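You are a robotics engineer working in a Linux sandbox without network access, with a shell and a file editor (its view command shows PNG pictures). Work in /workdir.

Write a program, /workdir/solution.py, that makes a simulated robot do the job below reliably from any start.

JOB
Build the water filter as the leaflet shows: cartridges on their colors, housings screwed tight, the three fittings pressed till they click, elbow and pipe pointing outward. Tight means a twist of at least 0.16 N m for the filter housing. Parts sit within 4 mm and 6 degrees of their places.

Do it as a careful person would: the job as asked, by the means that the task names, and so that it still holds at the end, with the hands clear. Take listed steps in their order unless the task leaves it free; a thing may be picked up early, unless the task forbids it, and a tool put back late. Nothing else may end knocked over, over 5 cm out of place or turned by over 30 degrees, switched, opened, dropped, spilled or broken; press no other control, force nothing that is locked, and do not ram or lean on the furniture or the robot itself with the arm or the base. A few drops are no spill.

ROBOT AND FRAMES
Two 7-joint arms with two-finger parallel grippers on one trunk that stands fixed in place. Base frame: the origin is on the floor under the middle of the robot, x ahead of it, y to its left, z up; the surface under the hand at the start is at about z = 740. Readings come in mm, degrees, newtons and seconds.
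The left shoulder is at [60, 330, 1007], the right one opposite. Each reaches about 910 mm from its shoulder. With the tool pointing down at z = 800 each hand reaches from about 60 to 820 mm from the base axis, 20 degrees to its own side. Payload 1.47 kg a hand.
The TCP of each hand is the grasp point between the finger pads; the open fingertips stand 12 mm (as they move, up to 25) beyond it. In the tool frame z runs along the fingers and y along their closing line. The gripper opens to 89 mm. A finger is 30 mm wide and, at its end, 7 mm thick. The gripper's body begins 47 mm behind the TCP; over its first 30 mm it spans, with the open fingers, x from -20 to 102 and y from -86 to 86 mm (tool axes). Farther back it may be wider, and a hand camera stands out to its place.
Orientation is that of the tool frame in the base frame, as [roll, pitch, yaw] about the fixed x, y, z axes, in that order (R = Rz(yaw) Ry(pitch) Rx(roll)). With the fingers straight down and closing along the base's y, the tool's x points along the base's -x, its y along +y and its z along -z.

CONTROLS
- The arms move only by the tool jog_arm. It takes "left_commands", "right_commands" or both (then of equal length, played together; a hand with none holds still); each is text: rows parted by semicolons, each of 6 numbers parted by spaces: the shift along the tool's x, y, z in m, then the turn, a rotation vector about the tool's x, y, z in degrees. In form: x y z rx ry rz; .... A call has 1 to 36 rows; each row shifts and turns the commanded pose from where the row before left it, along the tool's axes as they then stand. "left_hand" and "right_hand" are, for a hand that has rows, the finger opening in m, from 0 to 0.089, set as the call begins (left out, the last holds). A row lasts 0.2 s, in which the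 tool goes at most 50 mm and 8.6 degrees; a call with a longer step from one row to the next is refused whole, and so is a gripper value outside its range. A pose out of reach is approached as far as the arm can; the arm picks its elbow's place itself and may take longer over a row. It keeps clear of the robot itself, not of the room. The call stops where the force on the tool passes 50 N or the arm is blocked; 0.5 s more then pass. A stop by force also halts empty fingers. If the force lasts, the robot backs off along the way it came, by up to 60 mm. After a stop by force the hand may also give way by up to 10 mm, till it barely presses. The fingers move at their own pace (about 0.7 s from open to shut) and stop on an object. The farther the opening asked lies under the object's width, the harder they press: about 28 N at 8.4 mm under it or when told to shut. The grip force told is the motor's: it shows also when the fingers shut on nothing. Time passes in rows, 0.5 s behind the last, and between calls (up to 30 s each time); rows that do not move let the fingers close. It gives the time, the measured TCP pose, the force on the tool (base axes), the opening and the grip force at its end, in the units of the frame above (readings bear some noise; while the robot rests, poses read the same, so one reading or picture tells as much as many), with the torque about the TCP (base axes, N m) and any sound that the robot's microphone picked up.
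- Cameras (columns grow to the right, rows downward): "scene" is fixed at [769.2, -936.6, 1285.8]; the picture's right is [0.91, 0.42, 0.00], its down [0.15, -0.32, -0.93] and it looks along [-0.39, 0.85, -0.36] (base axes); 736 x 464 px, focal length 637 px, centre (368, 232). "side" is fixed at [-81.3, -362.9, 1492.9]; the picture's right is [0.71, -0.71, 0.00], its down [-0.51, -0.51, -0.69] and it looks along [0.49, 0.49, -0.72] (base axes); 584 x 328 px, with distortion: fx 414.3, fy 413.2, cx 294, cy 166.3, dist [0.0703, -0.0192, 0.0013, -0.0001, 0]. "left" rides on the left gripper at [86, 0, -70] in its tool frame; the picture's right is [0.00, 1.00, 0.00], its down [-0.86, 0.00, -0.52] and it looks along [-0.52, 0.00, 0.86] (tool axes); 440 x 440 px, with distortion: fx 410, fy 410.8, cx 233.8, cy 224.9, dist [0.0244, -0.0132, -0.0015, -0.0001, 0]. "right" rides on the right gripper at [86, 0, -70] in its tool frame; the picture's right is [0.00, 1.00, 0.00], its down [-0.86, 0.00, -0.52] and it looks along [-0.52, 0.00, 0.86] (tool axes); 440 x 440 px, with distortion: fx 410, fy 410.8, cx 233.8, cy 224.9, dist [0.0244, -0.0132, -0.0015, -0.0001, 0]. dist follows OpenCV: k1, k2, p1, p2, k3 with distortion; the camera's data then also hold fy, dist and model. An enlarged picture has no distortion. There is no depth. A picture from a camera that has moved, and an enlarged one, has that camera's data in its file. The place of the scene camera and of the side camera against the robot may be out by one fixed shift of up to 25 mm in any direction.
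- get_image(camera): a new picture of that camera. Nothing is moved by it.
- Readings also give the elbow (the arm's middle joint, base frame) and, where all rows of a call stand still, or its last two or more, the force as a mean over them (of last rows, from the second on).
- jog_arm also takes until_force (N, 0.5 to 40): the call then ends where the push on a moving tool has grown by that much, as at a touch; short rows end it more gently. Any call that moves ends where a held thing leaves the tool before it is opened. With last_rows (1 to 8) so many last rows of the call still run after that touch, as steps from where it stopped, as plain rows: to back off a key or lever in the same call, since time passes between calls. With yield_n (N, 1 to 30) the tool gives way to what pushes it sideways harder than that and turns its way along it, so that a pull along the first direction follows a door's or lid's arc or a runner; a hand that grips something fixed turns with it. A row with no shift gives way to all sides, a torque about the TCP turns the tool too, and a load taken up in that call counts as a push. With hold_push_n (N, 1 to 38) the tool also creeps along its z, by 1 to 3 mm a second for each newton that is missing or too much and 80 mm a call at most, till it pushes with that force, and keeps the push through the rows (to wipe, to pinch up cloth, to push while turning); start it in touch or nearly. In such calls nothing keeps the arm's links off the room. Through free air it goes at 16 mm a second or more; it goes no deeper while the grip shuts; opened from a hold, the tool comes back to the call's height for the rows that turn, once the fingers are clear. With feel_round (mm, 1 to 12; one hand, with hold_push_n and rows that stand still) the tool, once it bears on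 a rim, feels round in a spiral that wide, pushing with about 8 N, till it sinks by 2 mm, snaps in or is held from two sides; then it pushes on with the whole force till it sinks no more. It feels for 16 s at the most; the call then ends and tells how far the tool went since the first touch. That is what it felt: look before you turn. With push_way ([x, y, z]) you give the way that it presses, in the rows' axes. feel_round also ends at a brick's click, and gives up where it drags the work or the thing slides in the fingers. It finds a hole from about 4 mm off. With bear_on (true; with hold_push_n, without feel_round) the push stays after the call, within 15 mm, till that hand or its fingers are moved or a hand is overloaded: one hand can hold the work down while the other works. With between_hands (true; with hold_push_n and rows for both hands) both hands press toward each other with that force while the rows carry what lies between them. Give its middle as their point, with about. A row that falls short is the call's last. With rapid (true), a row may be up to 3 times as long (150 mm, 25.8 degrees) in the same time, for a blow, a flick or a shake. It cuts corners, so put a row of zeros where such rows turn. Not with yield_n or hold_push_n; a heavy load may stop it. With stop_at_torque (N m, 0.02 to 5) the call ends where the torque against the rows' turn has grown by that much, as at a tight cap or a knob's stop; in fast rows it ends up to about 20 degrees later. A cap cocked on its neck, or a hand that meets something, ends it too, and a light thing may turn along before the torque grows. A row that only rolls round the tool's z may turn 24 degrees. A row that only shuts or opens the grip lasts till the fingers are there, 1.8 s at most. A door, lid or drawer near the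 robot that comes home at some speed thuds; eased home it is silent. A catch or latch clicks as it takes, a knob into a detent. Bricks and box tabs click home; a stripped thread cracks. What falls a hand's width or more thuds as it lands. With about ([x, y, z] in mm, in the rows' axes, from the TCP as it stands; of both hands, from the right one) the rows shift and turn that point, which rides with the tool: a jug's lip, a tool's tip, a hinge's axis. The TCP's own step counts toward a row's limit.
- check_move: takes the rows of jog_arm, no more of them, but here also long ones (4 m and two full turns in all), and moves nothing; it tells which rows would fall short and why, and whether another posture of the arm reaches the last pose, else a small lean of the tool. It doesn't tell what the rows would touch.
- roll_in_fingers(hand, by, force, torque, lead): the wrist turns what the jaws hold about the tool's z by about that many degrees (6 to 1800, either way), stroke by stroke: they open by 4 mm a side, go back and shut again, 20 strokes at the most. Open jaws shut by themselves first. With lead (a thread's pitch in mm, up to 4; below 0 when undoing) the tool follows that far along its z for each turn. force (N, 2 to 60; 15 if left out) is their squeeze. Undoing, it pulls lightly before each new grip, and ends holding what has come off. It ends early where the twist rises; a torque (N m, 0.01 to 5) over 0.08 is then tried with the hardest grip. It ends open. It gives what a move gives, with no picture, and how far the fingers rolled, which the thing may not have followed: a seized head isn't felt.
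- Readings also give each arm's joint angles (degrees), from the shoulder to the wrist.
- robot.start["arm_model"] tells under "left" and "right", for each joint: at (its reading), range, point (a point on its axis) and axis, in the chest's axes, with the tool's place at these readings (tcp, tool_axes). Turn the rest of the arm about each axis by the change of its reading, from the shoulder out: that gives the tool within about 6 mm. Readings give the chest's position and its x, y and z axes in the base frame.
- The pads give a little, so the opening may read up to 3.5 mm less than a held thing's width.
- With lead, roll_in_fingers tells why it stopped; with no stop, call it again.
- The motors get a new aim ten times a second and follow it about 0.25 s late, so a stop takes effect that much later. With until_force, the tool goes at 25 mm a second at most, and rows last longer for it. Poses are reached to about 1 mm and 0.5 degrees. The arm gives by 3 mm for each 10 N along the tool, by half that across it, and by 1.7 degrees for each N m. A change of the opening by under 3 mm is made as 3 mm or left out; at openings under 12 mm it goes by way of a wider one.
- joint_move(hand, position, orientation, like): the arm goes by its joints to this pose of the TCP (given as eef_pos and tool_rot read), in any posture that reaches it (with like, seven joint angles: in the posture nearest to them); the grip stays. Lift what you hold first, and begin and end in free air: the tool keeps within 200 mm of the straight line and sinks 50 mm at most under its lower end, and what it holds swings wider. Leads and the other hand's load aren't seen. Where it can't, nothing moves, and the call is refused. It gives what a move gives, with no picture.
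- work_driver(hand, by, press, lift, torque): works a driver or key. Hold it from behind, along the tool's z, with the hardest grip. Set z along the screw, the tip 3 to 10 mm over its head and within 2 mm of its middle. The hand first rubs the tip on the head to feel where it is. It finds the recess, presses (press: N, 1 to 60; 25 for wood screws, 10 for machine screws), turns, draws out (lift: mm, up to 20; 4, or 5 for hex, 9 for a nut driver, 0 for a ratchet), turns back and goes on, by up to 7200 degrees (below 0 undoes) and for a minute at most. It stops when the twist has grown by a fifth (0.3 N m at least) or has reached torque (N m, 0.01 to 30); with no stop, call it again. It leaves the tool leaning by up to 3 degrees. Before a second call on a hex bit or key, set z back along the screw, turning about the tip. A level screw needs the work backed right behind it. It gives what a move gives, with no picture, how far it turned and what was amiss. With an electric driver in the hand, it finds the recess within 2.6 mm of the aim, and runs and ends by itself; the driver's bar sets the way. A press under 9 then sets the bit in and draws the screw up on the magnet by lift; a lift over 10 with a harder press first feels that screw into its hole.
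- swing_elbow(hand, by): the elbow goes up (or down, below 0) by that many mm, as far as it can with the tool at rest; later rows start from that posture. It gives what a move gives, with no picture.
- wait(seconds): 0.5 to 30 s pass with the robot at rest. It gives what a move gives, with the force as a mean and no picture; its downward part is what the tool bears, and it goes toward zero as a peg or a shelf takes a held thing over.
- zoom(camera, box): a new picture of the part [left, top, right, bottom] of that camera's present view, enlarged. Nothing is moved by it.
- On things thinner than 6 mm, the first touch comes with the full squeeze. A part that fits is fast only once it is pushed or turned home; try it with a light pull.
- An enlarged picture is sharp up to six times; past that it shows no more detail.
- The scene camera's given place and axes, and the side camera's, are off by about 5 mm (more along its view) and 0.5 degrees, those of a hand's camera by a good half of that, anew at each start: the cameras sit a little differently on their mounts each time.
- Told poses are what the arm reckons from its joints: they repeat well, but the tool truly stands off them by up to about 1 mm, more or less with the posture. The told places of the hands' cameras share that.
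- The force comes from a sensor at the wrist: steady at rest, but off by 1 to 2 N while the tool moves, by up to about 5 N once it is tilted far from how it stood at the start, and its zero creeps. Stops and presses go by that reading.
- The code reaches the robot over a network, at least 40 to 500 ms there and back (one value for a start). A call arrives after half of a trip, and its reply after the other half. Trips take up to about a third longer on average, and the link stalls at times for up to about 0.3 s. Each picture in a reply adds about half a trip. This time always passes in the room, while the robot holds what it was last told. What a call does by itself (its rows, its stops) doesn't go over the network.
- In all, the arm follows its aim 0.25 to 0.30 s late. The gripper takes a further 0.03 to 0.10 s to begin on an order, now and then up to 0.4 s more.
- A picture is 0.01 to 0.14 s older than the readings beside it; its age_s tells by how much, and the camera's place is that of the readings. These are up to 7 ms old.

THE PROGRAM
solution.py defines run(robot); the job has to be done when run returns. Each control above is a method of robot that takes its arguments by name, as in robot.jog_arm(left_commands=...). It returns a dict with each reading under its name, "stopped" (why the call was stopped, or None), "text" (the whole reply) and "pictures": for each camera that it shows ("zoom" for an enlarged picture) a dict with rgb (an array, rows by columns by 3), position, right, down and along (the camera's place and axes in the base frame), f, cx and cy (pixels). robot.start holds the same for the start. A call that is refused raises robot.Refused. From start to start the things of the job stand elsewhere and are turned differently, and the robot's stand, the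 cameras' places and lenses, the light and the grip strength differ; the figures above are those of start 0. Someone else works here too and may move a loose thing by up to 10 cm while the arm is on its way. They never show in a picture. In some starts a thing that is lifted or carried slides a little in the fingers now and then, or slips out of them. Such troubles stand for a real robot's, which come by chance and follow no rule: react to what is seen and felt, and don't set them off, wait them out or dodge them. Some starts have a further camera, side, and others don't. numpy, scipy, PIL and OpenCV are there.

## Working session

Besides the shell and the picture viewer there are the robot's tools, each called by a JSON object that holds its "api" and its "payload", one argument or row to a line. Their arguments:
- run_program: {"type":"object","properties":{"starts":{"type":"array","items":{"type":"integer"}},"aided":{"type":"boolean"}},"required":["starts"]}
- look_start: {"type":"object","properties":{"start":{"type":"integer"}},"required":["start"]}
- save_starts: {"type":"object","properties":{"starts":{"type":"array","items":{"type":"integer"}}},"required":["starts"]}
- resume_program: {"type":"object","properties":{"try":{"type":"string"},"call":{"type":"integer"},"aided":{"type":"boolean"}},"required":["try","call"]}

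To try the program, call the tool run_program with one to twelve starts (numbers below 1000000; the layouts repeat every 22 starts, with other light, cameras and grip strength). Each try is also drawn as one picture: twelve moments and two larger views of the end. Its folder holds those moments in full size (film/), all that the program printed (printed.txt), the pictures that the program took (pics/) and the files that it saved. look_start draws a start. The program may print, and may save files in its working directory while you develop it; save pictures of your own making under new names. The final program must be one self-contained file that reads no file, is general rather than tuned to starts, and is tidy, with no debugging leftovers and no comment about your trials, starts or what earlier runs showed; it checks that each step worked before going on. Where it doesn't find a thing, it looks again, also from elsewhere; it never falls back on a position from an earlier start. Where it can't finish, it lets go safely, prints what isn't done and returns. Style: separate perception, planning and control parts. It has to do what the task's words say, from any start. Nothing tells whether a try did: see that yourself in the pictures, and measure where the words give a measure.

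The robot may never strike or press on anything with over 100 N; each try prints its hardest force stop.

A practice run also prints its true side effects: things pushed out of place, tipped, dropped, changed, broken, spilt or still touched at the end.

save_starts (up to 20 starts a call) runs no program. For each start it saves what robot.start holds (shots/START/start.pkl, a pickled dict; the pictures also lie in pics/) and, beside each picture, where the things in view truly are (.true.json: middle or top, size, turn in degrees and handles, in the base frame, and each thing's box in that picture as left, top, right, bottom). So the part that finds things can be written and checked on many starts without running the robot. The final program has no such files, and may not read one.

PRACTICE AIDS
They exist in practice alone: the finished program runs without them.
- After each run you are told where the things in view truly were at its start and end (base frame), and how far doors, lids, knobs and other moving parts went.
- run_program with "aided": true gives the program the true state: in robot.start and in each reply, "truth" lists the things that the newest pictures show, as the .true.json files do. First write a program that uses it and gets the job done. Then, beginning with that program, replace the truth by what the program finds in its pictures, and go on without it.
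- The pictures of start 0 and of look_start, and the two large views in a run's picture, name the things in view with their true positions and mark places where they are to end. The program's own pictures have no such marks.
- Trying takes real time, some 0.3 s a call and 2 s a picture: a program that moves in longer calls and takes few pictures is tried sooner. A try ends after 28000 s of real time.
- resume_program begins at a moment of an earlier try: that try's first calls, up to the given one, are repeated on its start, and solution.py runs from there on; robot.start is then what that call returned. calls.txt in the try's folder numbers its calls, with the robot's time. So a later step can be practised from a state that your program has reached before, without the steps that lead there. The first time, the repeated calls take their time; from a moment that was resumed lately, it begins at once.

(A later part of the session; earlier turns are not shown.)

```bash
cd /workdir && cat src/50_planning.py
```

```text
# =============================================================================
# Planning: grasps
# =============================================================================

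PAD_HALF = 16.0         # half of a finger's width
FLOOR_GAP = 1.5         # left between a fingertip and what it reaches down to
PLAYS = {7.0: 0.0, 3.5: 1.5}        # how far each open finger may stand from the part, with the price


@dataclass(eq=False)
class Grasp:
    pose: np.ndarray    # of the tool, in the part's frame
    width: float
    cost: float = 0.0
    play: float = 7.0   # how far each open finger stands from the part

    @property
    def opening(self):
        return min(round(self.width + 2 * self.play), FULL_OPENING) if self.width else 0

    @property
    def tilt(self):
        return angle_between(self.pose[:3, 2], -Z)


def tip_frame(tilt, depth, height, flip):
    """The tool's axes at the fingertips, for a hand that leans from a part's axis toward its +x.

    The pads reach `depth` past the axis and come down to `height` on it.
    """
    sine, cosine = np.sin(np.radians(tilt)), np.cos(np.radians(tilt))
    return (shift(PAD_HALF * cosine - depth, 0, height + PAD_HALF * sine) @ turn(Y, tilt)
            @ FINGERS_DOWN @ turn(Z, 180 * flip))


def between_pads(kind, frame):
    """The points of the part that the pads close on from this tip frame, in that frame."""
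    local = apply(inverse(frame), kind.shape.skin)
    return local[(np.abs(local[:, 0]) < PAD_HALF + 1.5) & (local[:, 2] < 1.5) & (local[:, 2] > -40)]


def pinch(kind, frame, weighed=False):
    """The grasp that the pads make when they close from this tip frame; None if it is unsound.

    It costs more the less of the part the pads touch, and, if weighed, the farther out that hangs.
    """
    between = between_pads(kind, frame)
    if not len(between):
        return None
    low, high = between[:, 1].min(), between[:, 1].max()
    held = between[(np.abs(between[:, 0]) < PAD_HALF - 2.5) & (between[:, 2] < -2.5)]
    sides = [held[np.abs(held[:, 1] - end) < 0.15][:, ::2] for end in (low, high)]
    if not (len(sides[0]) and len(sides[1])) or high - low > FULL_OPENING - 12:
        return None
    skew = distance.cdist(*(thinned(side, 60) for side in sides)).min() / (high - low)
    span = max(np.linalg.norm(np.ptp(side, axis=0)) for side in sides)
    if skew > 0.13 or span < 3:
        return None
    pose = frame @ shift(0, (low + high) / 2, -fingertip(high - low))
    lever = np.linalg.norm(apply(inverse(frame), kind.shape.middle)[::2] - sides[0].mean(0))
    return Grasp(pose, high - low, 1.5 * ramp(span, 18, 3) + 4 * skew + weighed * min(0.5 * lever / span, 3))


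def grasps(world, kind, pose):
    """Ways to hold a part, cheapest first, each with the part's poses in which it may be used."""
    flipped = shift(0, 0, kind.length) @ UPTURNED
    found = []
    for part, play in itertools.product([pose] + [pose @ flipped] * kind.reversible, PLAYS):
        up = part[2, :3]
        if up[2] > 0.75:
            ways = standing_grasps(kind, part, np.eye(4))
        elif up[2] > -0.75:
            ways = lying_grasps(world, kind, part @ turn(Z, heading(up) * kind.round), play)
        else:
            ways = [] if kind.reversible else standing_grasps(kind, part, flipped)
        found += [(replace(grasp, play=play, cost=grasp.cost + PLAYS[play]), poses) for grasp, poses in ways]
    return sorted(found, key=lambda entry: entry[0].cost)


def standing_grasps(kind, pose, top):
    turns = [turn(Z, angle) for angle in range(0, 360, 15)]
    found = []
    for tilt, height in itertools.product((0, 15, 30, 45, 60), kind.holds):
        depth = PAD_HALF * np.cos(np.radians(tilt)) + 10 * np.sin(np.radians(tilt))
        for side in [np.eye(4)] if kind.round else turns:
            grasp = pinch(kind, top @ side @ tip_frame(tilt, depth, height, 0))
            if grasp:
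                grasp.cost += tilt / 25 + 0.15 * kind.holds.index(height)
                poses = [pose @ way for way in turns] if kind.round else [pose]
                found += [(replace(grasp, pose=grasp.pose @ turn(Z, flip)), poses)
                          for flip in ((0, 180) if tilt else (0,))]
    return found


def lying_grasps(world, kind, pose, play):
    """Grasps across a lying part, and as a last resort from above in other directions."""
    above, middle = turn(Z, heading(pose[2, :3])), kind.length / 2 - PAD_HALF
    ways = [(tilt, height, np.eye(4), abs(tilt - 45) / 40)
            for tilt in (45, 38, 52, 30, 60, 70, 90) for height in kind.holds]
    ways += [(90, height, np.eye(4), 3) for height in np.arange(-12, kind.length - 15, 14)]
    ways += [(90, middle, turn(Z, 90) @ shift(aside * X), 2 + abs(aside) / 10) for aside in (0, 9, -9)]
    if not kind.round and world.straddles(kind, pose):
        ways += [(90, middle, turn(Z, angle) @ shift(aside * X), 4) for angle in range(0, 180, 15)
                 for aside in np.linspace(-1, 1, 17) * (kind.length / 2 + 8)]
    found = []
    for tilt, height, twist, price in ways:
        depth = PAD_HALF * np.cos(np.radians(tilt)) + 14 * np.sin(np.radians(tilt))
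        for _ in range(2):
            depth -= floor_lack(world, kind, pose, above @ tip_frame(tilt, depth, height, 0) @ twist, play)
        grasp = pinch(kind, above @ tip_frame(tilt, depth, height, 0) @ twist, weighed=True)
        if grasp:
            grasp.cost += price
            found += [(replace(grasp, pose=grasp.pose @ turn(Z, flip)), [pose]) for flip in (0, 180)]
    return found


def floor_lack(world, kind, pose, frame, play):
    """How far the fingertips, at this tip frame on the part, have to rise to clear what is under them."""
    across = between_pads(kind, frame)[:, 1]
    if not len(across):
        return 0.0
    tips = apply(pose @ frame, [(x, y, 0) for x in (-PAD_HALF, 0, PAD_HALF) for reach in (0, play, play + 9)
                                for y in (across.min() - reach, across.max() + reach)])
    return max(0.0, (world.floor(tips, kind).clip(TABLE_TOP) + FLOOR_GAP - tips[:, 2]).max())


def presses(kind):
    """Ways to push a fitting home: shut fingers on its top, or for the pipe pads on its shoulder."""
    found = []
    for tilt, side, flip in itertools.product((0, 10, 20, 30, 40, 50, 60), range(0, 360, 15), (0, 1)):
        cosine = np.cos(np.radians(tilt))
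        if kind is PIPE and tilt >= 30:
            frame, width = tip_frame(tilt, 2 * PAD_HALF * cosine - 1, 40, flip), 9.6
        elif kind is not PIPE and tilt <= 30 and (tilt or not flip):
            frame, width = tip_frame(tilt, PAD_HALF * cosine * (2 if tilt else 1), kind.length, flip), 0
        else:
            continue
        found.append(Grasp(turn(Z, side) @ frame @ shift(0, 0, -fingertip(width)), width,
                           abs(tilt - 40 * (kind is PIPE)) / 20, play=5.0))
    return found


# =============================================================================
# Planning: free room, reach and routes
# =============================================================================

APPROACH = 60.0         # the empty hand comes this far along its own axis
ROUTE_GAP = 22.0        # kept between a travelling hand and everything else
SAG = 25.0              # how far a carried part may slide down in the fingers unnoticed
ROBOT_BODY = [Box((-135, -45, 0), (-45, 45, 1500)), Box((-200, -120, 1450), (100, 120, 1900))]


class Room:
    """What an arm has to keep clear of."""

    SIDE, BACK = 560.0, 560.0       # how far beyond the board's middle there is sure to be no wall
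    SIGHT = 45.0                    # clearances are told up to this size

    def __init__(self, world, but=(), more=()):
        self.solids = [*ROBOT_BODY, *more]
        self.limit, self.table_edge = np.array([1000.0, 700.0]), world.table_edge
        for thing in world.things(but):
            slab = shift(0, 0, -2 * (thing.kind in (BOARD, BASE)))
            self.solids += [thing.solids[0].moved(slab), *thing.solids[1:]]
        if world.board.pose is not None:
            self.limit = np.maximum(world.board.pose[:2, 3] + (self.BACK, self.SIDE), 620)
        if world.leaflet.pose is None:
            edge = 540 if world.board.pose is None else world.board.pose[0, 3] + BOARD_HALF[1] + 30
            self.solids.append(Box((edge, -450, TABLE_TOP), (1100, 450, 1005)))

    def clearance(self, points):
        """For each set of points, its least distance from anything; level tops count 2 mm lower."""
        gap = np.minimum(points[..., 2].min(1) - TABLE_TOP + 2, (self.limit - points[..., :2].max(1)).min(1))
        return np.minimum(gap, least_distance(self.solids, points, self.SIGHT))


def least_distance(solids, points, sight):
    centres = (points.min(1) + points.max(1)) / 2
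    radii = np.linalg.norm(points.max(1) - centres, axis=1)
    gap = np.full(len(points), sight)
    for solid in solids:
        near = (solid.distance(centres) < radii + gap) & (gap > 0)
        if near.any():
            gap[near] = np.minimum(gap[near], solid.distance(points[near]).min(1))
    return gap


def posture_costs(chain, room, joints):
    """A price for each posture that grows as joints near their limits and links near things."""
    links = chain.link_points(joints)
    tools = chain.forward(joints)[0]
    gap = np.minimum.reduce([links[..., 2].min(1) - TABLE_TOP,
                             (room.limit - links[..., :2].max(1)).min(1),
                             least_distance(room.solids, links[:, 2:], 120.0)]) - chain.LINK_RADIUS
    column = np.stack([np.tile(chain.shoulder - k * 70 * Z, (len(joints), 1)) for k in range(4)], 1)
    hand = apply(tools, [(0, 0, -20), (0, 0, -100), (70, 0, -80), (0, 0, -190)])
    own = np.concatenate([column, links[:, :6]], 1)
    gap = np.minimum(gap, np.linalg.norm(hand[:, :, None] - own[:, None], axis=3).min((1, 2)) - 115)
    spare = chain.spare(joints)
    return np.where((gap > 8) & (spare > 3), 2 * ramp(gap, 45, 8) + 1.5 * ramp(spare, 20, 3), np.inf)


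def solve_postures(chain, room, tools, also):
    """Postures for the tool poses from which the poses in `also` can be reached too, with prices."""
    joints, costs = np.zeros((len(tools), 7)), np.full(len(tools), np.inf)
    wrists = tools[:, :3, 3] - 250 * tools[:, :3, 2] - chain.shoulder
    for swivel in (0, 45, -45):
        todo = np.flatnonzero((costs > 1.5) & (np.linalg.norm(wrists, axis=1) < 800))
        if not len(todo):
            break
        found, reached = chain.postures(tools[todo], swivel)
        todo, found = todo[reached], found[reached]
        if not len(todo):
            continue
        price = posture_costs(chain, room, found)
        farther = tools[todo].copy()
        farther[:, :3, 3] += 12 * unit(wrists[todo])
        for poses in (farther, *(poses[todo] for poses in also)):
            near, reached = chain.follow(found, poses)
            jump = np.degrees(np.abs(near - found).max(1))
            price = np.maximum(price, np.where(reached & (jump < 50), ramp(jump, 25, 50)
                                               + posture_costs(chain, room, near), np.inf))
        price += abs(swivel) / 90
        better = price < costs[todo]
        joints[todo[better]], costs[todo[better]] = found[better], price[better]
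    return joints, costs


def route(chain, room, start, goal, opening, load=None):
    """Postures between which the arm can swing by its joints from start to goal, or None."""
    hand = np.vstack([thinned(points, 150) for points in hand_points(round(opening))])
    body = hand if load is None else np.vstack([hand, thinned(load, 120)])
    sag = np.outer((np.arange(len(body)) >= len(hand)) * (np.arange(len(body)) % 2), SAG * Z)
    stops = np.vstack([start, goal, waypoints(chain, start), waypoints(chain, goal)])
    ends = np.isfinite(posture_costs(chain, room, stops))
    tools = chain.forward(stops)[0]
    lengths = (distance.cdist(stops, stops, "chebyshev") + 0.3
               + distance.cdist(tools[:, :3, 3], tools[:, :3, 3]) / 300)
    if load is not None:
        lengths += 3 * ramp(tools[:, 0, 3], room.table_edge + 90, room.table_edge + 30)

    def is_clear(one, other):
        count = int(np.degrees(np.abs(stops[other] - stops[one]).max()) / 2.5) + 3
        joints = np.linspace(stops[one], stops[other], count)
        poses = chain.forward(joints)[0]
        places, points = poses[:, :3, 3], apply(poses, body) - sag
        bulge = np.linalg.norm(places - np.linspace(places[0], places[-1], count), axis=1).max()
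        if bulge > 170 or places[:, 2].min() < places[[0, -1], 2].min() - 40:
            return False
        gap, wanted = room.clearance(points), np.full(count, ROUTE_GAP)
        for end, stop in ((0, one), (-1, other)):
            if stop < 2:
                moved = np.linalg.norm(points - points[end], axis=2).max(1)
                wanted = np.minimum(wanted, gap[end] - 1 + 0.1 * moved)
        safe = np.isfinite(posture_costs(chain, room, joints))
        return (gap >= wanted).all() and safe[0 if ends[one] else count // 3:].all()

    frontier, before = [(0.0, 0.0, 0, None)], {}
    while frontier and 1 not in before:
        _, length, stop, parent = heapq.heappop(frontier)
        if stop not in before and (parent is None or is_clear(parent, stop)):
            before[stop] = parent
            for other in np.flatnonzero(ends):
                total = length + lengths[stop, other]
                heapq.heappush(frontier, (total + lengths[other, 1] * (other != 1), total, other, stop))
    if 1 not in before:
        return None
    path = [1]
    while before[path[0]]:
        path.insert(0, before[path[0]])
    return stops[path]


def waypoints(chain, joints):
    """Postures above this one, and plain ones with the fingers down, by which to leave it."""
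    tool = chain.forward(joints)[0][0]
    inward = unit((chain.shoulder - tool[:3, 3]) * (1, 1, 0))
    raised = np.array([shift(height * (Z + lean * inward)) @ tool
                       for height, lean in ((35, 0), (70, 0), (120, 0), (190, 0), (70, 0.7), (150, 0.7), (260, 0.5))])
    found, reached = chain.follow(np.tile(joints, (len(raised), 1)), raised, rounds=12)
    plain = np.tile(np.radians([0, -15, 0, 115, 0, 80, 0]), (2, 1))
    plain[:, 0] = np.arctan2(-inward[1], -inward[0]) * chain.axes[0, 2]
    plain[:, 6] = joints[6]
    plain[1, 1:6] = (plain[1, 1:6] + found[-1, 1:6]) / 2
    plain[1, 0] = (plain[1, 0] + found[-1, 0]) / 2
    return np.vstack([found[reached], plain])


# =============================================================================
# Planning: moving a part
# =============================================================================

LIFT = 45.0             # a part is raised this far before it travels
HOVER = 52.0            # and comes to a halt this far over what it goes into
POISE = 28.0            # from this far over that, its seat in the fingers is looked at
MOST_DROP = 9.0         # it is let go of this far over the board at most, if the fingers reach below it
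< truncated lines 298-358 >
...(np.radians(slant)) * Z for azimuth in azimuths]
        tools = np.array([camera_tool(point + reach * sight, -sight, level(roll))
                          for sight in sights for roll in range(0, 360, 30)])
        gaps = Room(self.world).clearance(apply(tools, np.vstack(hand_points(round(FULL_OPENING)))))
        tools, found = tools[gaps > 30], []
        for arm in self.arms if len(tools) else ():
            joints, costs = solve_postures(arm.chain, self.room(arm), tools, ())
            costs += 0.3 * np.abs(joints - arm.joints).max(1) + (arm is not self.active)
            found += [(costs.min(), arm, joints[costs.argmin()])] * bool(costs.min() < np.inf)
        return min(found, key=lambda entry: entry[0])[1:] if found else None

    def reaches(self, thing, options, lift, arms=None, touching=False):
        """Those of the (grasp, part's pose) options that the arms can take up and leave again."""
        costs = self.hand_costs(thing, options, lift, touching)
        options = [option for option, cost in zip(options, costs) if cost < np.inf]
        if not options:
            return []
        tools = np.array([pose @ grasp.pose for grasp, pose in options])
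        also = (tools @ shift(0, 0, -APPROACH), shift(0, 0, lift) @ tools)
        found = []
        for arm in arms or self.arms:
            joints, prices = solve_postures(arm.chain, self.room(arm, (thing,)), tools, also)
            prices += costs[costs < np.inf] + 0.4 * (arm is not self.active)
            for failed_arm, tool in self.failed:
                prices += 4 * (failed_arm is arm) * (np.abs(tools - tool)[:, :3, 2:] < [0.25, 25]).all((1, 2))
            found += [Reach(arm, grasp, pose, posture, price)
                      for (grasp, pose), posture, price in zip(options, joints, prices) if price < np.inf]
        return found

    def hand_costs(self, thing, options, lift, touching=False):
        """A price for each option that grows as the hand comes near things."""
        room, costs = Room(self.world, (thing,)), np.zeros(len(options))
        own = {grasp: fits_round(thing.kind, grasp, touching) for grasp in {grasp for grasp, _ in options}}
        costs += [0 if own[grasp] else np.inf for grasp, _ in options]
        tools = np.array([pose @ grasp.pose for grasp, pose in options])
        sizes = [(round(grasp.width), grasp.opening) for grasp, _ in options]
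        for size in set(sizes):
            shut, opened = hand_points(size[0]), hand_points(size[1])
            stages = [(opened, 0, 0), (shut, 0, 0), (opened, APPROACH / 3, 0), (opened, APPROACH, 0),
                      (shut, 0, lift / 3), (shut, 0, lift)]
            for (tips, body), back, up in stages:
                for points, least, ample in ((tips, 3.0, 9.0), (body, 7.0, 25.0)):
                    todo = np.flatnonzero([size == other for other in sizes] & (costs < np.inf))
                    if len(todo):
                        gap = room.clearance(apply(shift(0, 0, up) @ tools[todo] @ shift(0, 0, -back), points))
                        costs[todo] = np.maximum(costs[todo], np.where(gap < least, np.inf,
                                                                       2 * ramp(gap, ample, least)))
        return costs

    def adapted(self, thing, reach):
        """The tool's pose for a reach, as the part is now known to lie; None if it no longer suits."""
        tools = np.array([shift(0, 0, rise) @ thing.pose @ reach.grasp.pose for rise in np.arange(0, 3.1, 0.5)])
        gaps = Room(self.world, (thing,)).clearance(apply(tools, hand_points(reach.grasp.opening)[0]))
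        best = np.argmax(gaps >= min(gaps.max() - 0.3, 3.0))
        return tools[best] if gaps[best] > 1.5 and mismatch(thing.kind, thing.pose, reach.pose) < 8 else None

    def places(self, thing, grasps_, target, arms=None):
        """The reaches with which the part, held with one of these grasps, gets to the target."""
        shape = thing.kind.shape
        centre = apply(target.pose, shape.middle * (abs(target.pose[2, 2]) < 0.5))
        headings = target.headings or (ANY_HEADING if thing.kind.round else (0,))
        poses = np.array([turn(Z, angle, centre) @ target.pose for angle in headings])
        if target.headings:
            poses = poses[self.stands_free(thing, poses, target.entry)]
        floor, drops = apply(target.pose, shape.points)[:, 2].min(), {}
        for grasp in grasps_:
            lowest = apply(target.pose @ grasp.pose, hand_points(round(grasp.width))[0])[:, 2].min()
            drops[grasp] = 0.0 if target.entry else np.clip(floor + FLOOR_GAP - lowest, 0, MOST_DROP)
        options = [(grasp, shift(0, 0, drops[grasp]) @ pose) for grasp in grasps_ for pose in poses]
        reaches = self.reaches(thing, options, target.entry + HOVER, arms) if options else []
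        for reach in reaches:
            blind = target.entry and not in_sight(shift(0, 0, target.entry + POISE) @ reach.tool, reach.pose[:3, 3])
            reach.cost += 3 * bool(blind) + drops[reach.grasp] / 3
        return reaches

    def stands_free(self, thing, poses, entry):
        """For each pose, whether the part keeps clear of all but what it stands on."""
        points = apply(poses, thing.kind.shape.points)
        points[..., 2] = np.maximum(points[..., 2], points[..., 2].min() + entry + 12)
        return Room(self.world, (thing,)).clearance(points) > 10

    def move(self, thing, pose, target):
        """The best way to bring the part from this pose to the target in one grip, or None."""
        best, ways = None, grasps(self.world, thing.kind, pose)
        while ways and (best is None or ways[0][0].cost + 1.2 < best.cost):
            count = max(1, 96 // len(ways[0][1]))
            batch, ways = ways[:count], ways[count:]
            picks = self.reaches(thing, [(grasp, part) for grasp, parts in batch for part in parts], LIFT)
            usable = sorted({pick.grasp for pick in picks}, key=lambda grasp: grasp.cost)
            while usable and (best is None or usable[0].cost + 1.2 < best.cost):
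                count = 6 if target.headings or thing.kind.round else 96
                places, usable = self.places(thing, usable[:count], target), usable[count:]
                moves = [Move(pick, place, target) for pick in picks for place in places
                         if pick.grasp is place.grasp and pick.arm is place.arm]
                best = min(moves + [best] * bool(best), key=lambda move: move.cost, default=None)
        return best

    def plan(self, thing, goal):
        """The next move on the part's way to the goal: straight there, or to where it is regripped."""
        direct = self.arrival(thing, thing.pose, goal)
        if direct and direct.cost < FAIR_COST:
            return direct
        fallback = None
        for target in self.stopovers(thing, goal.pose[:3, 3]):
            first = self.move(thing, thing.pose, target)
            second = first and self.arrival(thing, self.world.settled(thing.kind, first.place.pose), goal)
            if second:
                return direct if direct and direct.cost < max(first.cost, second.cost) + 2 else first
            fallback = fallback or first
        return direct or fallback

    def arrival(self, thing, pose, goal):
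        """The best move to the goal; a fitting may get there askew, as it can be turned on its pin."""
        move = self.move(thing, pose, goal)
        if thing.kind.round or move and move.cost < FAIR_COST - 2:
            return move
        headings = ANY_HEADING
        while len(headings) > 12:
            askew = self.move(thing, pose, replace(goal, headings=headings))
            if askew is None or move and move.cost < askew.cost + 2:
                break
            if self.aligning(thing, askew.place.pose, goal.pose):
                return askew
            stuck = heading((inverse(goal.pose) @ askew.place.pose)[:3, 0])
            headings = tuple(angle for angle in headings if abs(wrap(angle - stuck)) > 35)
        return move

    def stopovers(self, thing, toward):
        """Places on the board where the part may be set down, standing ones first."""
        kind, spots = thing.kind, self.free_spots(thing, toward)
        poses = [shift(spot) for spot in spots if kind is not PIPE]
        poses += [self.world.settled(kind, shift(spot - apply(rest, kind.shape.middle)) @ rest)
                  for spot in spots[:4] for rest in kind.rests if abs(rest[2, 2]) < 0.5]
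        return [Target(pose, headings=ANY_HEADING) for pose in poses]

    def pressing(self, thing):
        """The best reach for pushing a fitting home, or None."""
        reaches = self.reaches(thing, [(grasp, thing.pose) for grasp in presses(thing.kind)], 0, touching=True)
        return min(reaches, key=lambda reach: reach.cost + reach.grasp.cost, default=None)

    def shoving(self, thing):
        """The reach from which shut fingers push a hemmed-in part into the open, and their way; or None."""
        points, middle, board = thing.points, thing.middle, self.world.board
        others = self.world.solids(but=(thing,))
        best = np.inf, None
        for angle in range(0, 360, 15):
            way = level(angle)
            gaps = least_distance(others, points + np.outer((0, 0.2, 0.5, 1), SHOVE * way)[:, None], 40.0)
            end = apply(inverse(board.pose), middle + SHOVE * way)
            if gaps.min() < gaps[0] - 1 or gaps[-1] < 12 or end[1] < 30 - BOARD_HALF[1]:
                continue
            frame = shift(middle) @ turn(Z, angle - 90)
            local = apply(inverse(frame), points)
            frame = frame @ shift(0, local[np.abs(local[:, 0]) < PAD_HALF + 4, 1].min() - 18, 0)
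            under = apply(frame, [(x, y, 0) for x in (-20, 0, 20) for y in np.arange(-11, SHOVE + 11, 6)])
            frame[2, 3] = self.world.floor(under, thing.kind).max() + 2 * FLOOR_GAP
            if frame[2, 3] > points[:, 2].max() - 6:
                continue
            tools = [frame @ FINGERS_DOWN @ turn(Z, flip) @ shift(0, 0, -fingertip(0)) for flip in (0, 180)]
            for reach in self.reaches(thing, [(Grasp(inverse(thing.pose) @ tool, 0), thing.pose) for tool in tools], 0):
                cost = (reach.cost + self.hand_costs(thing, [(reach.grasp, shift(SHOVE * way) @ thing.pose)], 0)[0]
                        - gaps[-1] / 10 - 2 * abs(way @ thing.pose[:3, 2]))
                best = min(best, (cost, (reach, SHOVE * way)), key=lambda entry: entry[0])
        return best[1]

    def turning(self, thing, pose, angle):
        """The reach from which a mounted part in this pose is best turned about its axis, and how
        far (at most by the angle, anticlockwise from above); None if no hand can do it."""
        widest = 2 * thing.kind.shape.solids[0].radius
        ways = [way for way in grasps(self.world, thing.kind, pose)
                if thing.kind is not HOUSING or way[0].width > 0.9 * widest]
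        best = np.inf, None
        while ways and ways[0][0].cost + 1.2 < best[0]:
            count = max(1, 96 // len(ways[0][1]))
            batch, ways = ways[:count], ways[count:]
            reaches = self.reaches(thing, [(grasp, part) for grasp, parts in batch for part in parts], 0)
            for reach, free in zip(reaches, self.sweeps(thing, reaches, angle)):
                cost = reach.cost + reach.grasp.cost + 4 * (1 - free / angle)
                if abs(free) >= min(abs(angle), 25) and cost < best[0]:
                    best = cost, (reach, free)
        return best[1]

    def aligning(self, thing, pose, goal):
        """The same for the turn that gives a fitting on its pin the goal's heading, past nothing in its way."""
        angle = wrap(heading(goal[:3, 0]) - heading(pose[:3, 0])) or 0.1
        passed = np.array([turn(Z, part, pose[:3, 3]) @ pose for part in np.linspace(0, angle, 19)])
        if abs(angle) > 45 and not self.stands_free(thing, passed, PIN_HEIGHT)[2:].all():
            angle -= 360 * np.sign(angle)
        return self.turning(thing, pose, angle)

    def sweeps(self, thing, reaches, angle):
        """For each reach, how much of this turn about the part's axis the open hand can make."""
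        free, hands_room = np.zeros(len(reaches)), Room(self.world, (thing,))
        for arm in self.arms:
            going = np.flatnonzero([reach.arm is arm for reach in reaches])
            joints, room = np.array([reaches[k].joints for k in going]), self.room(arm, (thing,))
            for part in np.linspace(0, angle, int(np.ceil(abs(angle) / 10)) + 1)[1:]:
                if not len(going):
                    break
                tools = np.array([turn(Z, part, reaches[k].pose[:3, 3]) @ reaches[k].tool for k in going])
                joints, fine = arm.chain.follow(joints, tools)
                fine &= np.isfinite(posture_costs(arm.chain, room, joints)) & (arm.chain.spare(joints) > 8)
                for opening in {reaches[k].grasp.opening for k in going}:
                    alike = np.array([reaches[k].grasp.opening == opening for k in going])
                    for points, least in zip(hand_points(opening), (3.0, 6.0)):
                        fine[alike] &= hands_room.clearance(apply(tools[alike], points)) > least
                going, joints = going[fine], joints[fine]
                free[going] = part
        return free

    def free_spots(self, thing, toward, count=7):
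        """Clear places on the board, near the way from the part to a point and in easy reach."""
        board = self.world.board.pose
        spots = apply(board, [(x, y, 0) for x in range(-375, 376, 25) for y in range(-125, 126, 25)])
        others = self.world.solids(but=(thing,))
        gap = least_distance(others, (spots + 12 * Z)[:, None], 110.0)
        stretch = np.min([np.abs(np.linalg.norm((spots - arm.chain.shoulder)[:, :2], axis=1) - 480)
                          for arm in self.arms], axis=0)
        detour = np.linalg.norm(spots - thing.middle, axis=1) + np.linalg.norm(spots - toward, axis=1)
        costs = np.where(gap > 48, detour / 200 + stretch / 100 - gap / 25, np.inf)
        chosen = []
        while len(chosen) < count and costs.min() < np.inf:
            chosen.append(spots[costs.argmin()])
            costs[np.linalg.norm(spots - chosen[-1], axis=1) < 85] = np.inf
        return chosen


def fits_round(kind, grasp, touching):
    """Whether the hand gets to the grasp without meeting the part anywhere but with its pads."""
    for opening, back in ((grasp.opening, 0), (grasp.opening, APPROACH / 3), (round(grasp.width), 0)):
        tips, body = hand_points(opening)
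        tool = grasp.pose @ shift(0, 0, -back)
        shut = opening < grasp.opening or not opening
        for points, least in ((tips, -2.0 if shut or touching else 2.0), (body, 2.5 if shut else 4.0)):
            if min(solid.distance(apply(tool, points)).min() for solid in kind.shape.solids) < least:
                return False
    return True
```

```bash
cd /workdir && cat src/60_control.py src/65_scout.py
```

```text
# =============================================================================
# Control: the arms
# =============================================================================

class Setback(Exception):
    """Something went wrong that a fresh look and another try may mend."""


class Refusal(Setback):
    """The robot didn't take a call."""


class OutOfReach(Setback):
    """The arm can't get to a posture."""


class Bump(Setback):
    """The hand met something that it didn't know of."""


class Rig:
    """The link to the robot, with its newest readings and the sounds heard so far."""

    def __init__(self, robot):
        self.robot, self.reading, self.sounds = robot, dict(robot.start), []
        chest = make_pose(np.array(self.reading["chest axes"]).T, self.reading["chest position"])
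        self.arms = [Arm(self, hand, Chain(self.reading["arm_model"][hand], chest)) for hand in HANDS]

    def call(self, control, **arguments):
        try:
            reply = getattr(self.robot, control)(**arguments)
        except self.robot.Refused as refusal:
            raise Refusal(f"{control} was refused: {refusal}") from refusal
        self.reading.update(reply)
        self.sounds += [str(reply["heard"])] if reply.get("heard") else []
        return reply


class Arm:
    """One arm with its gripper and its camera; all poses are given in the base frame."""

    def __init__(self, rig, hand, chain):
        self.rig, self.hand, self.chain, self.camera = rig, hand, chain, Camera()
        self.load = self.grasp = None       # the part that the hand carries, and how
        side = np.sign(chain.shoulder[1])
        aside = shift(chain.shoulder + (230, side * 110, 115)) @ turn(Z, 180 + side * 25) @ FINGERS_DOWN
        self.parking = chain.postures(aside[None])[0][0]

    def _read(self, name):
        return np.array(self.rig.reading[f"{self.hand}_{name}"], float)

    @property
    def pose(self):
        rotation = Rotation.from_euler("xyz", self._read("tool_rot"), degrees=True)
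        return make_pose(rotation.as_matrix(), self._read("eef_pos"))

    @property
    def joints(self):
        return np.radians(self._read("joint angles"))

    @property
    def opening(self):
        return float(np.clip(self._read("opening"), 0, FULL_OPENING))

    @property
    def force(self):
        return self._read("contact_force")

    @property
    def torque(self):
        return self._read("torque")

    def hold(self, thing, pose, grasp):
        """Notes that the fingers hold a part that is in this pose now."""
        self.load, self.grasp = thing, replace(grasp, pose=inverse(pose) @ self.pose, width=self.opening)
        thing.pose = pose

    def _command(self, control, **arguments):
        """Calls a control that moves and keeps track of the load; tells why it was stopped, if it was."""
        stopped = self.rig.call(control, **arguments)["stopped"]
        if self.load is not None:
            thing = self.load
            thing.pose = self.pose @ inverse(self.grasp.pose)
            if stopped or self.opening < self.grasp.width - 6:
                self.rest()
            if self.opening < 3:
                self.load, thing.doubted = None, True
                raise Setback(f"the {thing.kind.name} slipped out of the fingers")
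            if self.opening < self.grasp.width - 6:
                self.grasp = replace(self.grasp, width=self.opening)
                raise Setback(f"the {thing.kind.name} shifted in the fingers")
        return stopped

    def jog(self, poses, opening=None, **options):
        """Plays one row for each pose; tells why that was stopped, if it was."""
        if opening is not None:
            options[f"{self.hand}_hand"] = opening / 1000
        steps = [inverse(before) @ after for before, after in itertools.pairwise([self.pose, *poses])]
        rows = [" ".join(f"{number:.6f}" for number in
                         np.r_[step[:3, 3] / 1000, np.degrees(rotation_vector(step[:3, :3]))]) for step in steps]
        for end in reversed(range(len(rows), 0, -36)):
            options[f"{self.hand}_commands"] = ";".join(rows[max(end - 36, 0):end])
            stopped = self._command("jog_arm", **options)
            if stopped:
                return stopped
        return None

    def move(self, target, stride=20.0, **options):
        """Goes straight to the target, by at most `stride` mm a row."""
        return self.jog(straight(self.pose, target, stride), **options)

    def feel(self, target, force, slow=10.0, stride=1.7):
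        """Goes toward the target till it meets this force, by short strides over the last `slow` mm.

        Tells whether it met the force.
        """
        self.rest()
        idle, way = self.force, np.linalg.norm(target[:3, 3] - self.pose[:3, 3])
        near = shift(min(slow, way) * unit(self.pose[:3, 3] - target[:3, 3])) @ target
        stopped = self.jog(straight(self.pose, near, 5.0) + straight(near, target, stride), until_force=force)
        return bool(stopped) or np.linalg.norm(self.force - idle) > 0.8 * force

    def wind(self, centre, angle, lead=0.0, **options):
        """Turns about the vertical through the centre, anticlockwise from above; tells how far it got."""
        start = self.pose
        angles = np.linspace(0, angle, int(np.ceil(abs(angle) / 8.4)) + 1)[1:]
        self.jog([shift(0, 0, lead * part / 360) @ turn(Z, part, centre) @ start for part in angles], **options)
        return wrap(heading((self.pose @ inverse(start))[:3, 0]) - angle / 2) + angle / 2

    def swing(self, joints):
        """Goes to a posture by the joints; a refused leg is halved, and at last played as rows."""
        tool = self.chain.forward(joints)[0][0]
        angles = Rotation.from_matrix(tool[:3, :3]).as_euler("xyz", degrees=True)
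        try:
            return self._command("joint_move", hand=self.hand, position=tool[:3, 3].tolist(),
                                 orientation=angles.tolist(), like=np.degrees(joints).tolist())
        except Refusal:
            if np.degrees(np.abs(joints - self.joints).max()) > 25:
                return self.swing((self.joints + joints) / 2) or self.swing(joints)
            poses = [self.pose, *self.chain.forward(np.linspace(self.joints, joints, 4)[1:])[0]]
            return self.jog([pose for pair in itertools.pairwise(poses) for pose in straight(*pair, 30.0)])

    def back_off(self, opening):
        """Opens the fingers and draws the hand back along its own axis."""
        self.load = None
        self.set_opening(opening)
        self.move(self.pose @ shift(0, 0, -APPROACH), stride=10)

    def set_opening(self, opening):
        self.jog([self.pose], opening)

    def rest(self):
        self.rig.call("wait", seconds=0.5)

    def idle_twist(self):
        """The torque about the vertical that the resting hand reads."""
        twists = []
        for _ in range(3):
            self.rest()
            twists.append(self.torque[2])
        return np.median(twists)

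    def look(self):
        """A picture from the resting hand."""
        self.rest()
        reply = self.rig.call("get_image", camera=self.hand)
        return View(reply["pictures"][self.hand], self.camera, self.pose, self.opening)


class Motion:
    """Takes one hand at a time over the table, while the other waits at the side."""

    def __init__(self, planner):
        self.planner = planner

    def travel(self, arm, joints, opening=None):
        """Swings the arm to a posture; an empty hand ends there at the given opening."""
        for other in self.planner.arms:
            if other is not arm:
                self.park(other)
        self.planner.active = arm
        self._swing(arm, joints, opening)

    def park(self, arm):
        if np.abs(arm.joints - arm.parking).max() > 0.15:
            self._swing(arm, arm.parking)

    def _swing(self, arm, joints, opening=None):
        room = self.planner.room(arm, (arm.load,), parked=False)
        if opening is not None and opening < arm.opening - 3:
            if room.clearance(apply(arm.pose, hand_points(round(opening))[0])[None])[0] > 3:
                arm.set_opening(opening)
        load = None if arm.load is None else apply(inverse(arm.pose), arm.load.points)
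        stops = route(arm.chain, room, arm.joints, joints, arm.opening, load)
        if stops is None:
            raise OutOfReach(f"the {arm.hand} arm has no free way")
        for stop in stops:
            stopped = arm.swing(stop)
            if stopped:
                raise Bump(f"the {arm.hand} arm was stopped on its way: {stopped}")
            if np.linalg.norm((arm.pose - arm.chain.forward(stop)[0][0])[:3, 3]) > 12:
                raise OutOfReach(f"the {arm.hand} arm fell short")
        if opening is not None and abs(opening - arm.opening) > 2:
            arm.set_opening(opening)

# =============================================================================
# Control: looking around
# =============================================================================

SURVEY_HEIGHT = 1230.0
SURVEY_SPOTS = {"right": [(340, -30), (620, -30), (620, -260), (340, -260)],
                "left": [(340, 430), (620, 430), (620, 200), (340, 200)]}
SURVEY_OFFSETS = [(0, 0, 0), (-60, 70, -60), (50, -70, -40)]


class Scout:
    """Takes the hands' cameras to where they are needed, and keeps the world up to date."""

    def __init__(self, world, planner, motion):
        self.world, self.planner, self.motion = world, planner, motion

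    def survey(self, offset=(0, 0, 0)):
        """Pictures of the whole table from above."""
        views = []
        for arm in self.planner.arms[::-1]:
            for spot in SURVEY_SPOTS[arm.hand]:
                tool = camera_tool(np.add((*spot, SURVEY_HEIGHT), offset), -Z, -X)
                joints, costs = solve_postures(arm.chain, self.planner.room(arm), tool[None], ())
                if costs[0] < np.inf:
                    views += self._views_from(arm, joints[0])
        return views

    def look_at(self, point, reach):
        """Two pictures of the point from that far: one from above and one aslant."""
        views = []
        for slant, azimuths in ((0, (0,)), (28, range(0, 360, 45))):
            found = self.planner.lookout(point, reach, slant, azimuths)
            if found:
                views += self._views_from(*found)
        return views

    def _views_from(self, arm, joints):
        """A picture from this posture, or none if the arm doesn't get there."""
        try:
            self.motion.travel(arm, joints, FULL_OPENING)
        except OutOfReach:
            return []
        return [arm.look()]

    def take_stock(self):
        """Finds what is on the table; parts that show poorly are noted for a closer look."""
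        world, views = self.world, self.survey()
        for arm in self.planner.arms:
            calibrate(arm.camera, [view for view in views if view.camera is arm.camera])
        offsets = SURVEY_OFFSETS[1:]
        while not self._detect(world.board, views):
            if not offsets:
                raise Setback("the board can't be found")
            views += self.survey(offsets.pop(0))
        world.table_edge = find_table_edge(world.board.pose, views)
        self._detect(world.leaflet, views)
        for thing in (world.base, *world.parts):
            thing.doubted = self._detect(thing, views) < SURE_RATING or thing.leans

    def read_colours(self):
        """The colours of the sockets, from a closer look at the base."""
        base = self.world.base
        if base.doubted:
            self.locate(base)
        views = self.look_at(base.middle, 400)
        self.confirm(base, views)
        return socket_colours(self.world, views)

    def review(self):
        """Checks that all loose things are still where they were."""
        world, views = self.world, self.survey()
        for thing in world.things(but=(world.board, world.holder, world.leaflet)):
            if not thing.mounted:
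                thing.doubted |= track(world, thing, views)[0] < LEAST_RATING

    def confirm(self, thing, views):
        """Refits a thing to close pictures; a setback if they don't show it there, or in that attitude."""
        world, kind = self.world, thing.kind
        score, pose = track_mounted(world, thing, thing.pose, views) if thing.mounted else track(world, thing, views)
        thing.doubted = True
        if score < LEAST_RATING * (0.75 if thing.inspected else 1):
            thing.refuted.append(thing.pose)
            raise Setback(f"the {kind.name} isn't where it was")
        if kind in PARTS and not (thing.mounted or thing.inspected):
            merit, rival = detect(world, thing, views, search_area(world, thing, thing.middle, 25))
            if merit > score + 0.06 and mismatch(kind, pose, rival) > 4:
                raise Setback(f"the {kind.name} needs a second look")
        world.put(thing, pose)

    def confirm_base(self, view):
        """The same for the base, of which a picture may show too little to count against it."""
        world, base = self.world, self.world.base
        if view.shows(apply(base.pose, BASE.shape.spots), world.solids(but=(base,))).sum() >= 3:
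            return self.confirm(base, [view])
        score, pose = track(world, base, [view])
        if score >= SURE_RATING:
            world.put(base, pose)

    def locate(self, thing, seat=None):
        """Looks for a thing around where it was and in its seat, then over the whole table."""
        if thing.pose is not None:
            if thing.mounted:
                seat = thing.pose
            else:
                thing.pose = self.world.settled(thing.kind, thing.pose)
            if self._locate_near(thing, 150, seat):
                return
        for offset in SURVEY_OFFSETS:
            views = self.survey(offset)
            for _ in range(2):
                if not self._detect(thing, views, least=0.8 * LEAST_RATING):
                    break
                if self._locate_near(thing, 40, seat):
                    return
                thing.refuted.append(thing.pose)
        thing.refuted = []
        if thing is not self.world.base:
            thing.pose, thing.doubted = None, False
        raise Setback(f"the {thing.kind.name} can't be found")

    def _locate_near(self, thing, reach, seat):
        middle, thing.mounted = thing.middle, False
        views = self.look_at(middle, 250 + reach + thing.kind.shape.solids[0].reach / 2)
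        if not views:
            return False
        score, pose = (0.0, None) if seat is None else track_mounted(self.world, thing, seat, views)
        if self._detect(thing, views, middle, reach, max(LEAST_RATING, score + 0.1)):
            thing.inspected = thing.kind in PARTS
            return True
        if score >= LEAST_RATING:
            self.world.put(thing, pose)
            thing.mounted = True
        return thing.mounted

    def _detect(self, thing, views, middle=None, reach=None, least=LEAST_RATING):
        """Puts the thing where the pictures show it best; gives its rating, or 0 if that is too low."""
        score, pose = detect(self.world, thing, views, search_area(self.world, thing, middle, reach))
        if score < least:
            return 0.0
        self.world.put(thing, pose)
        return score
```

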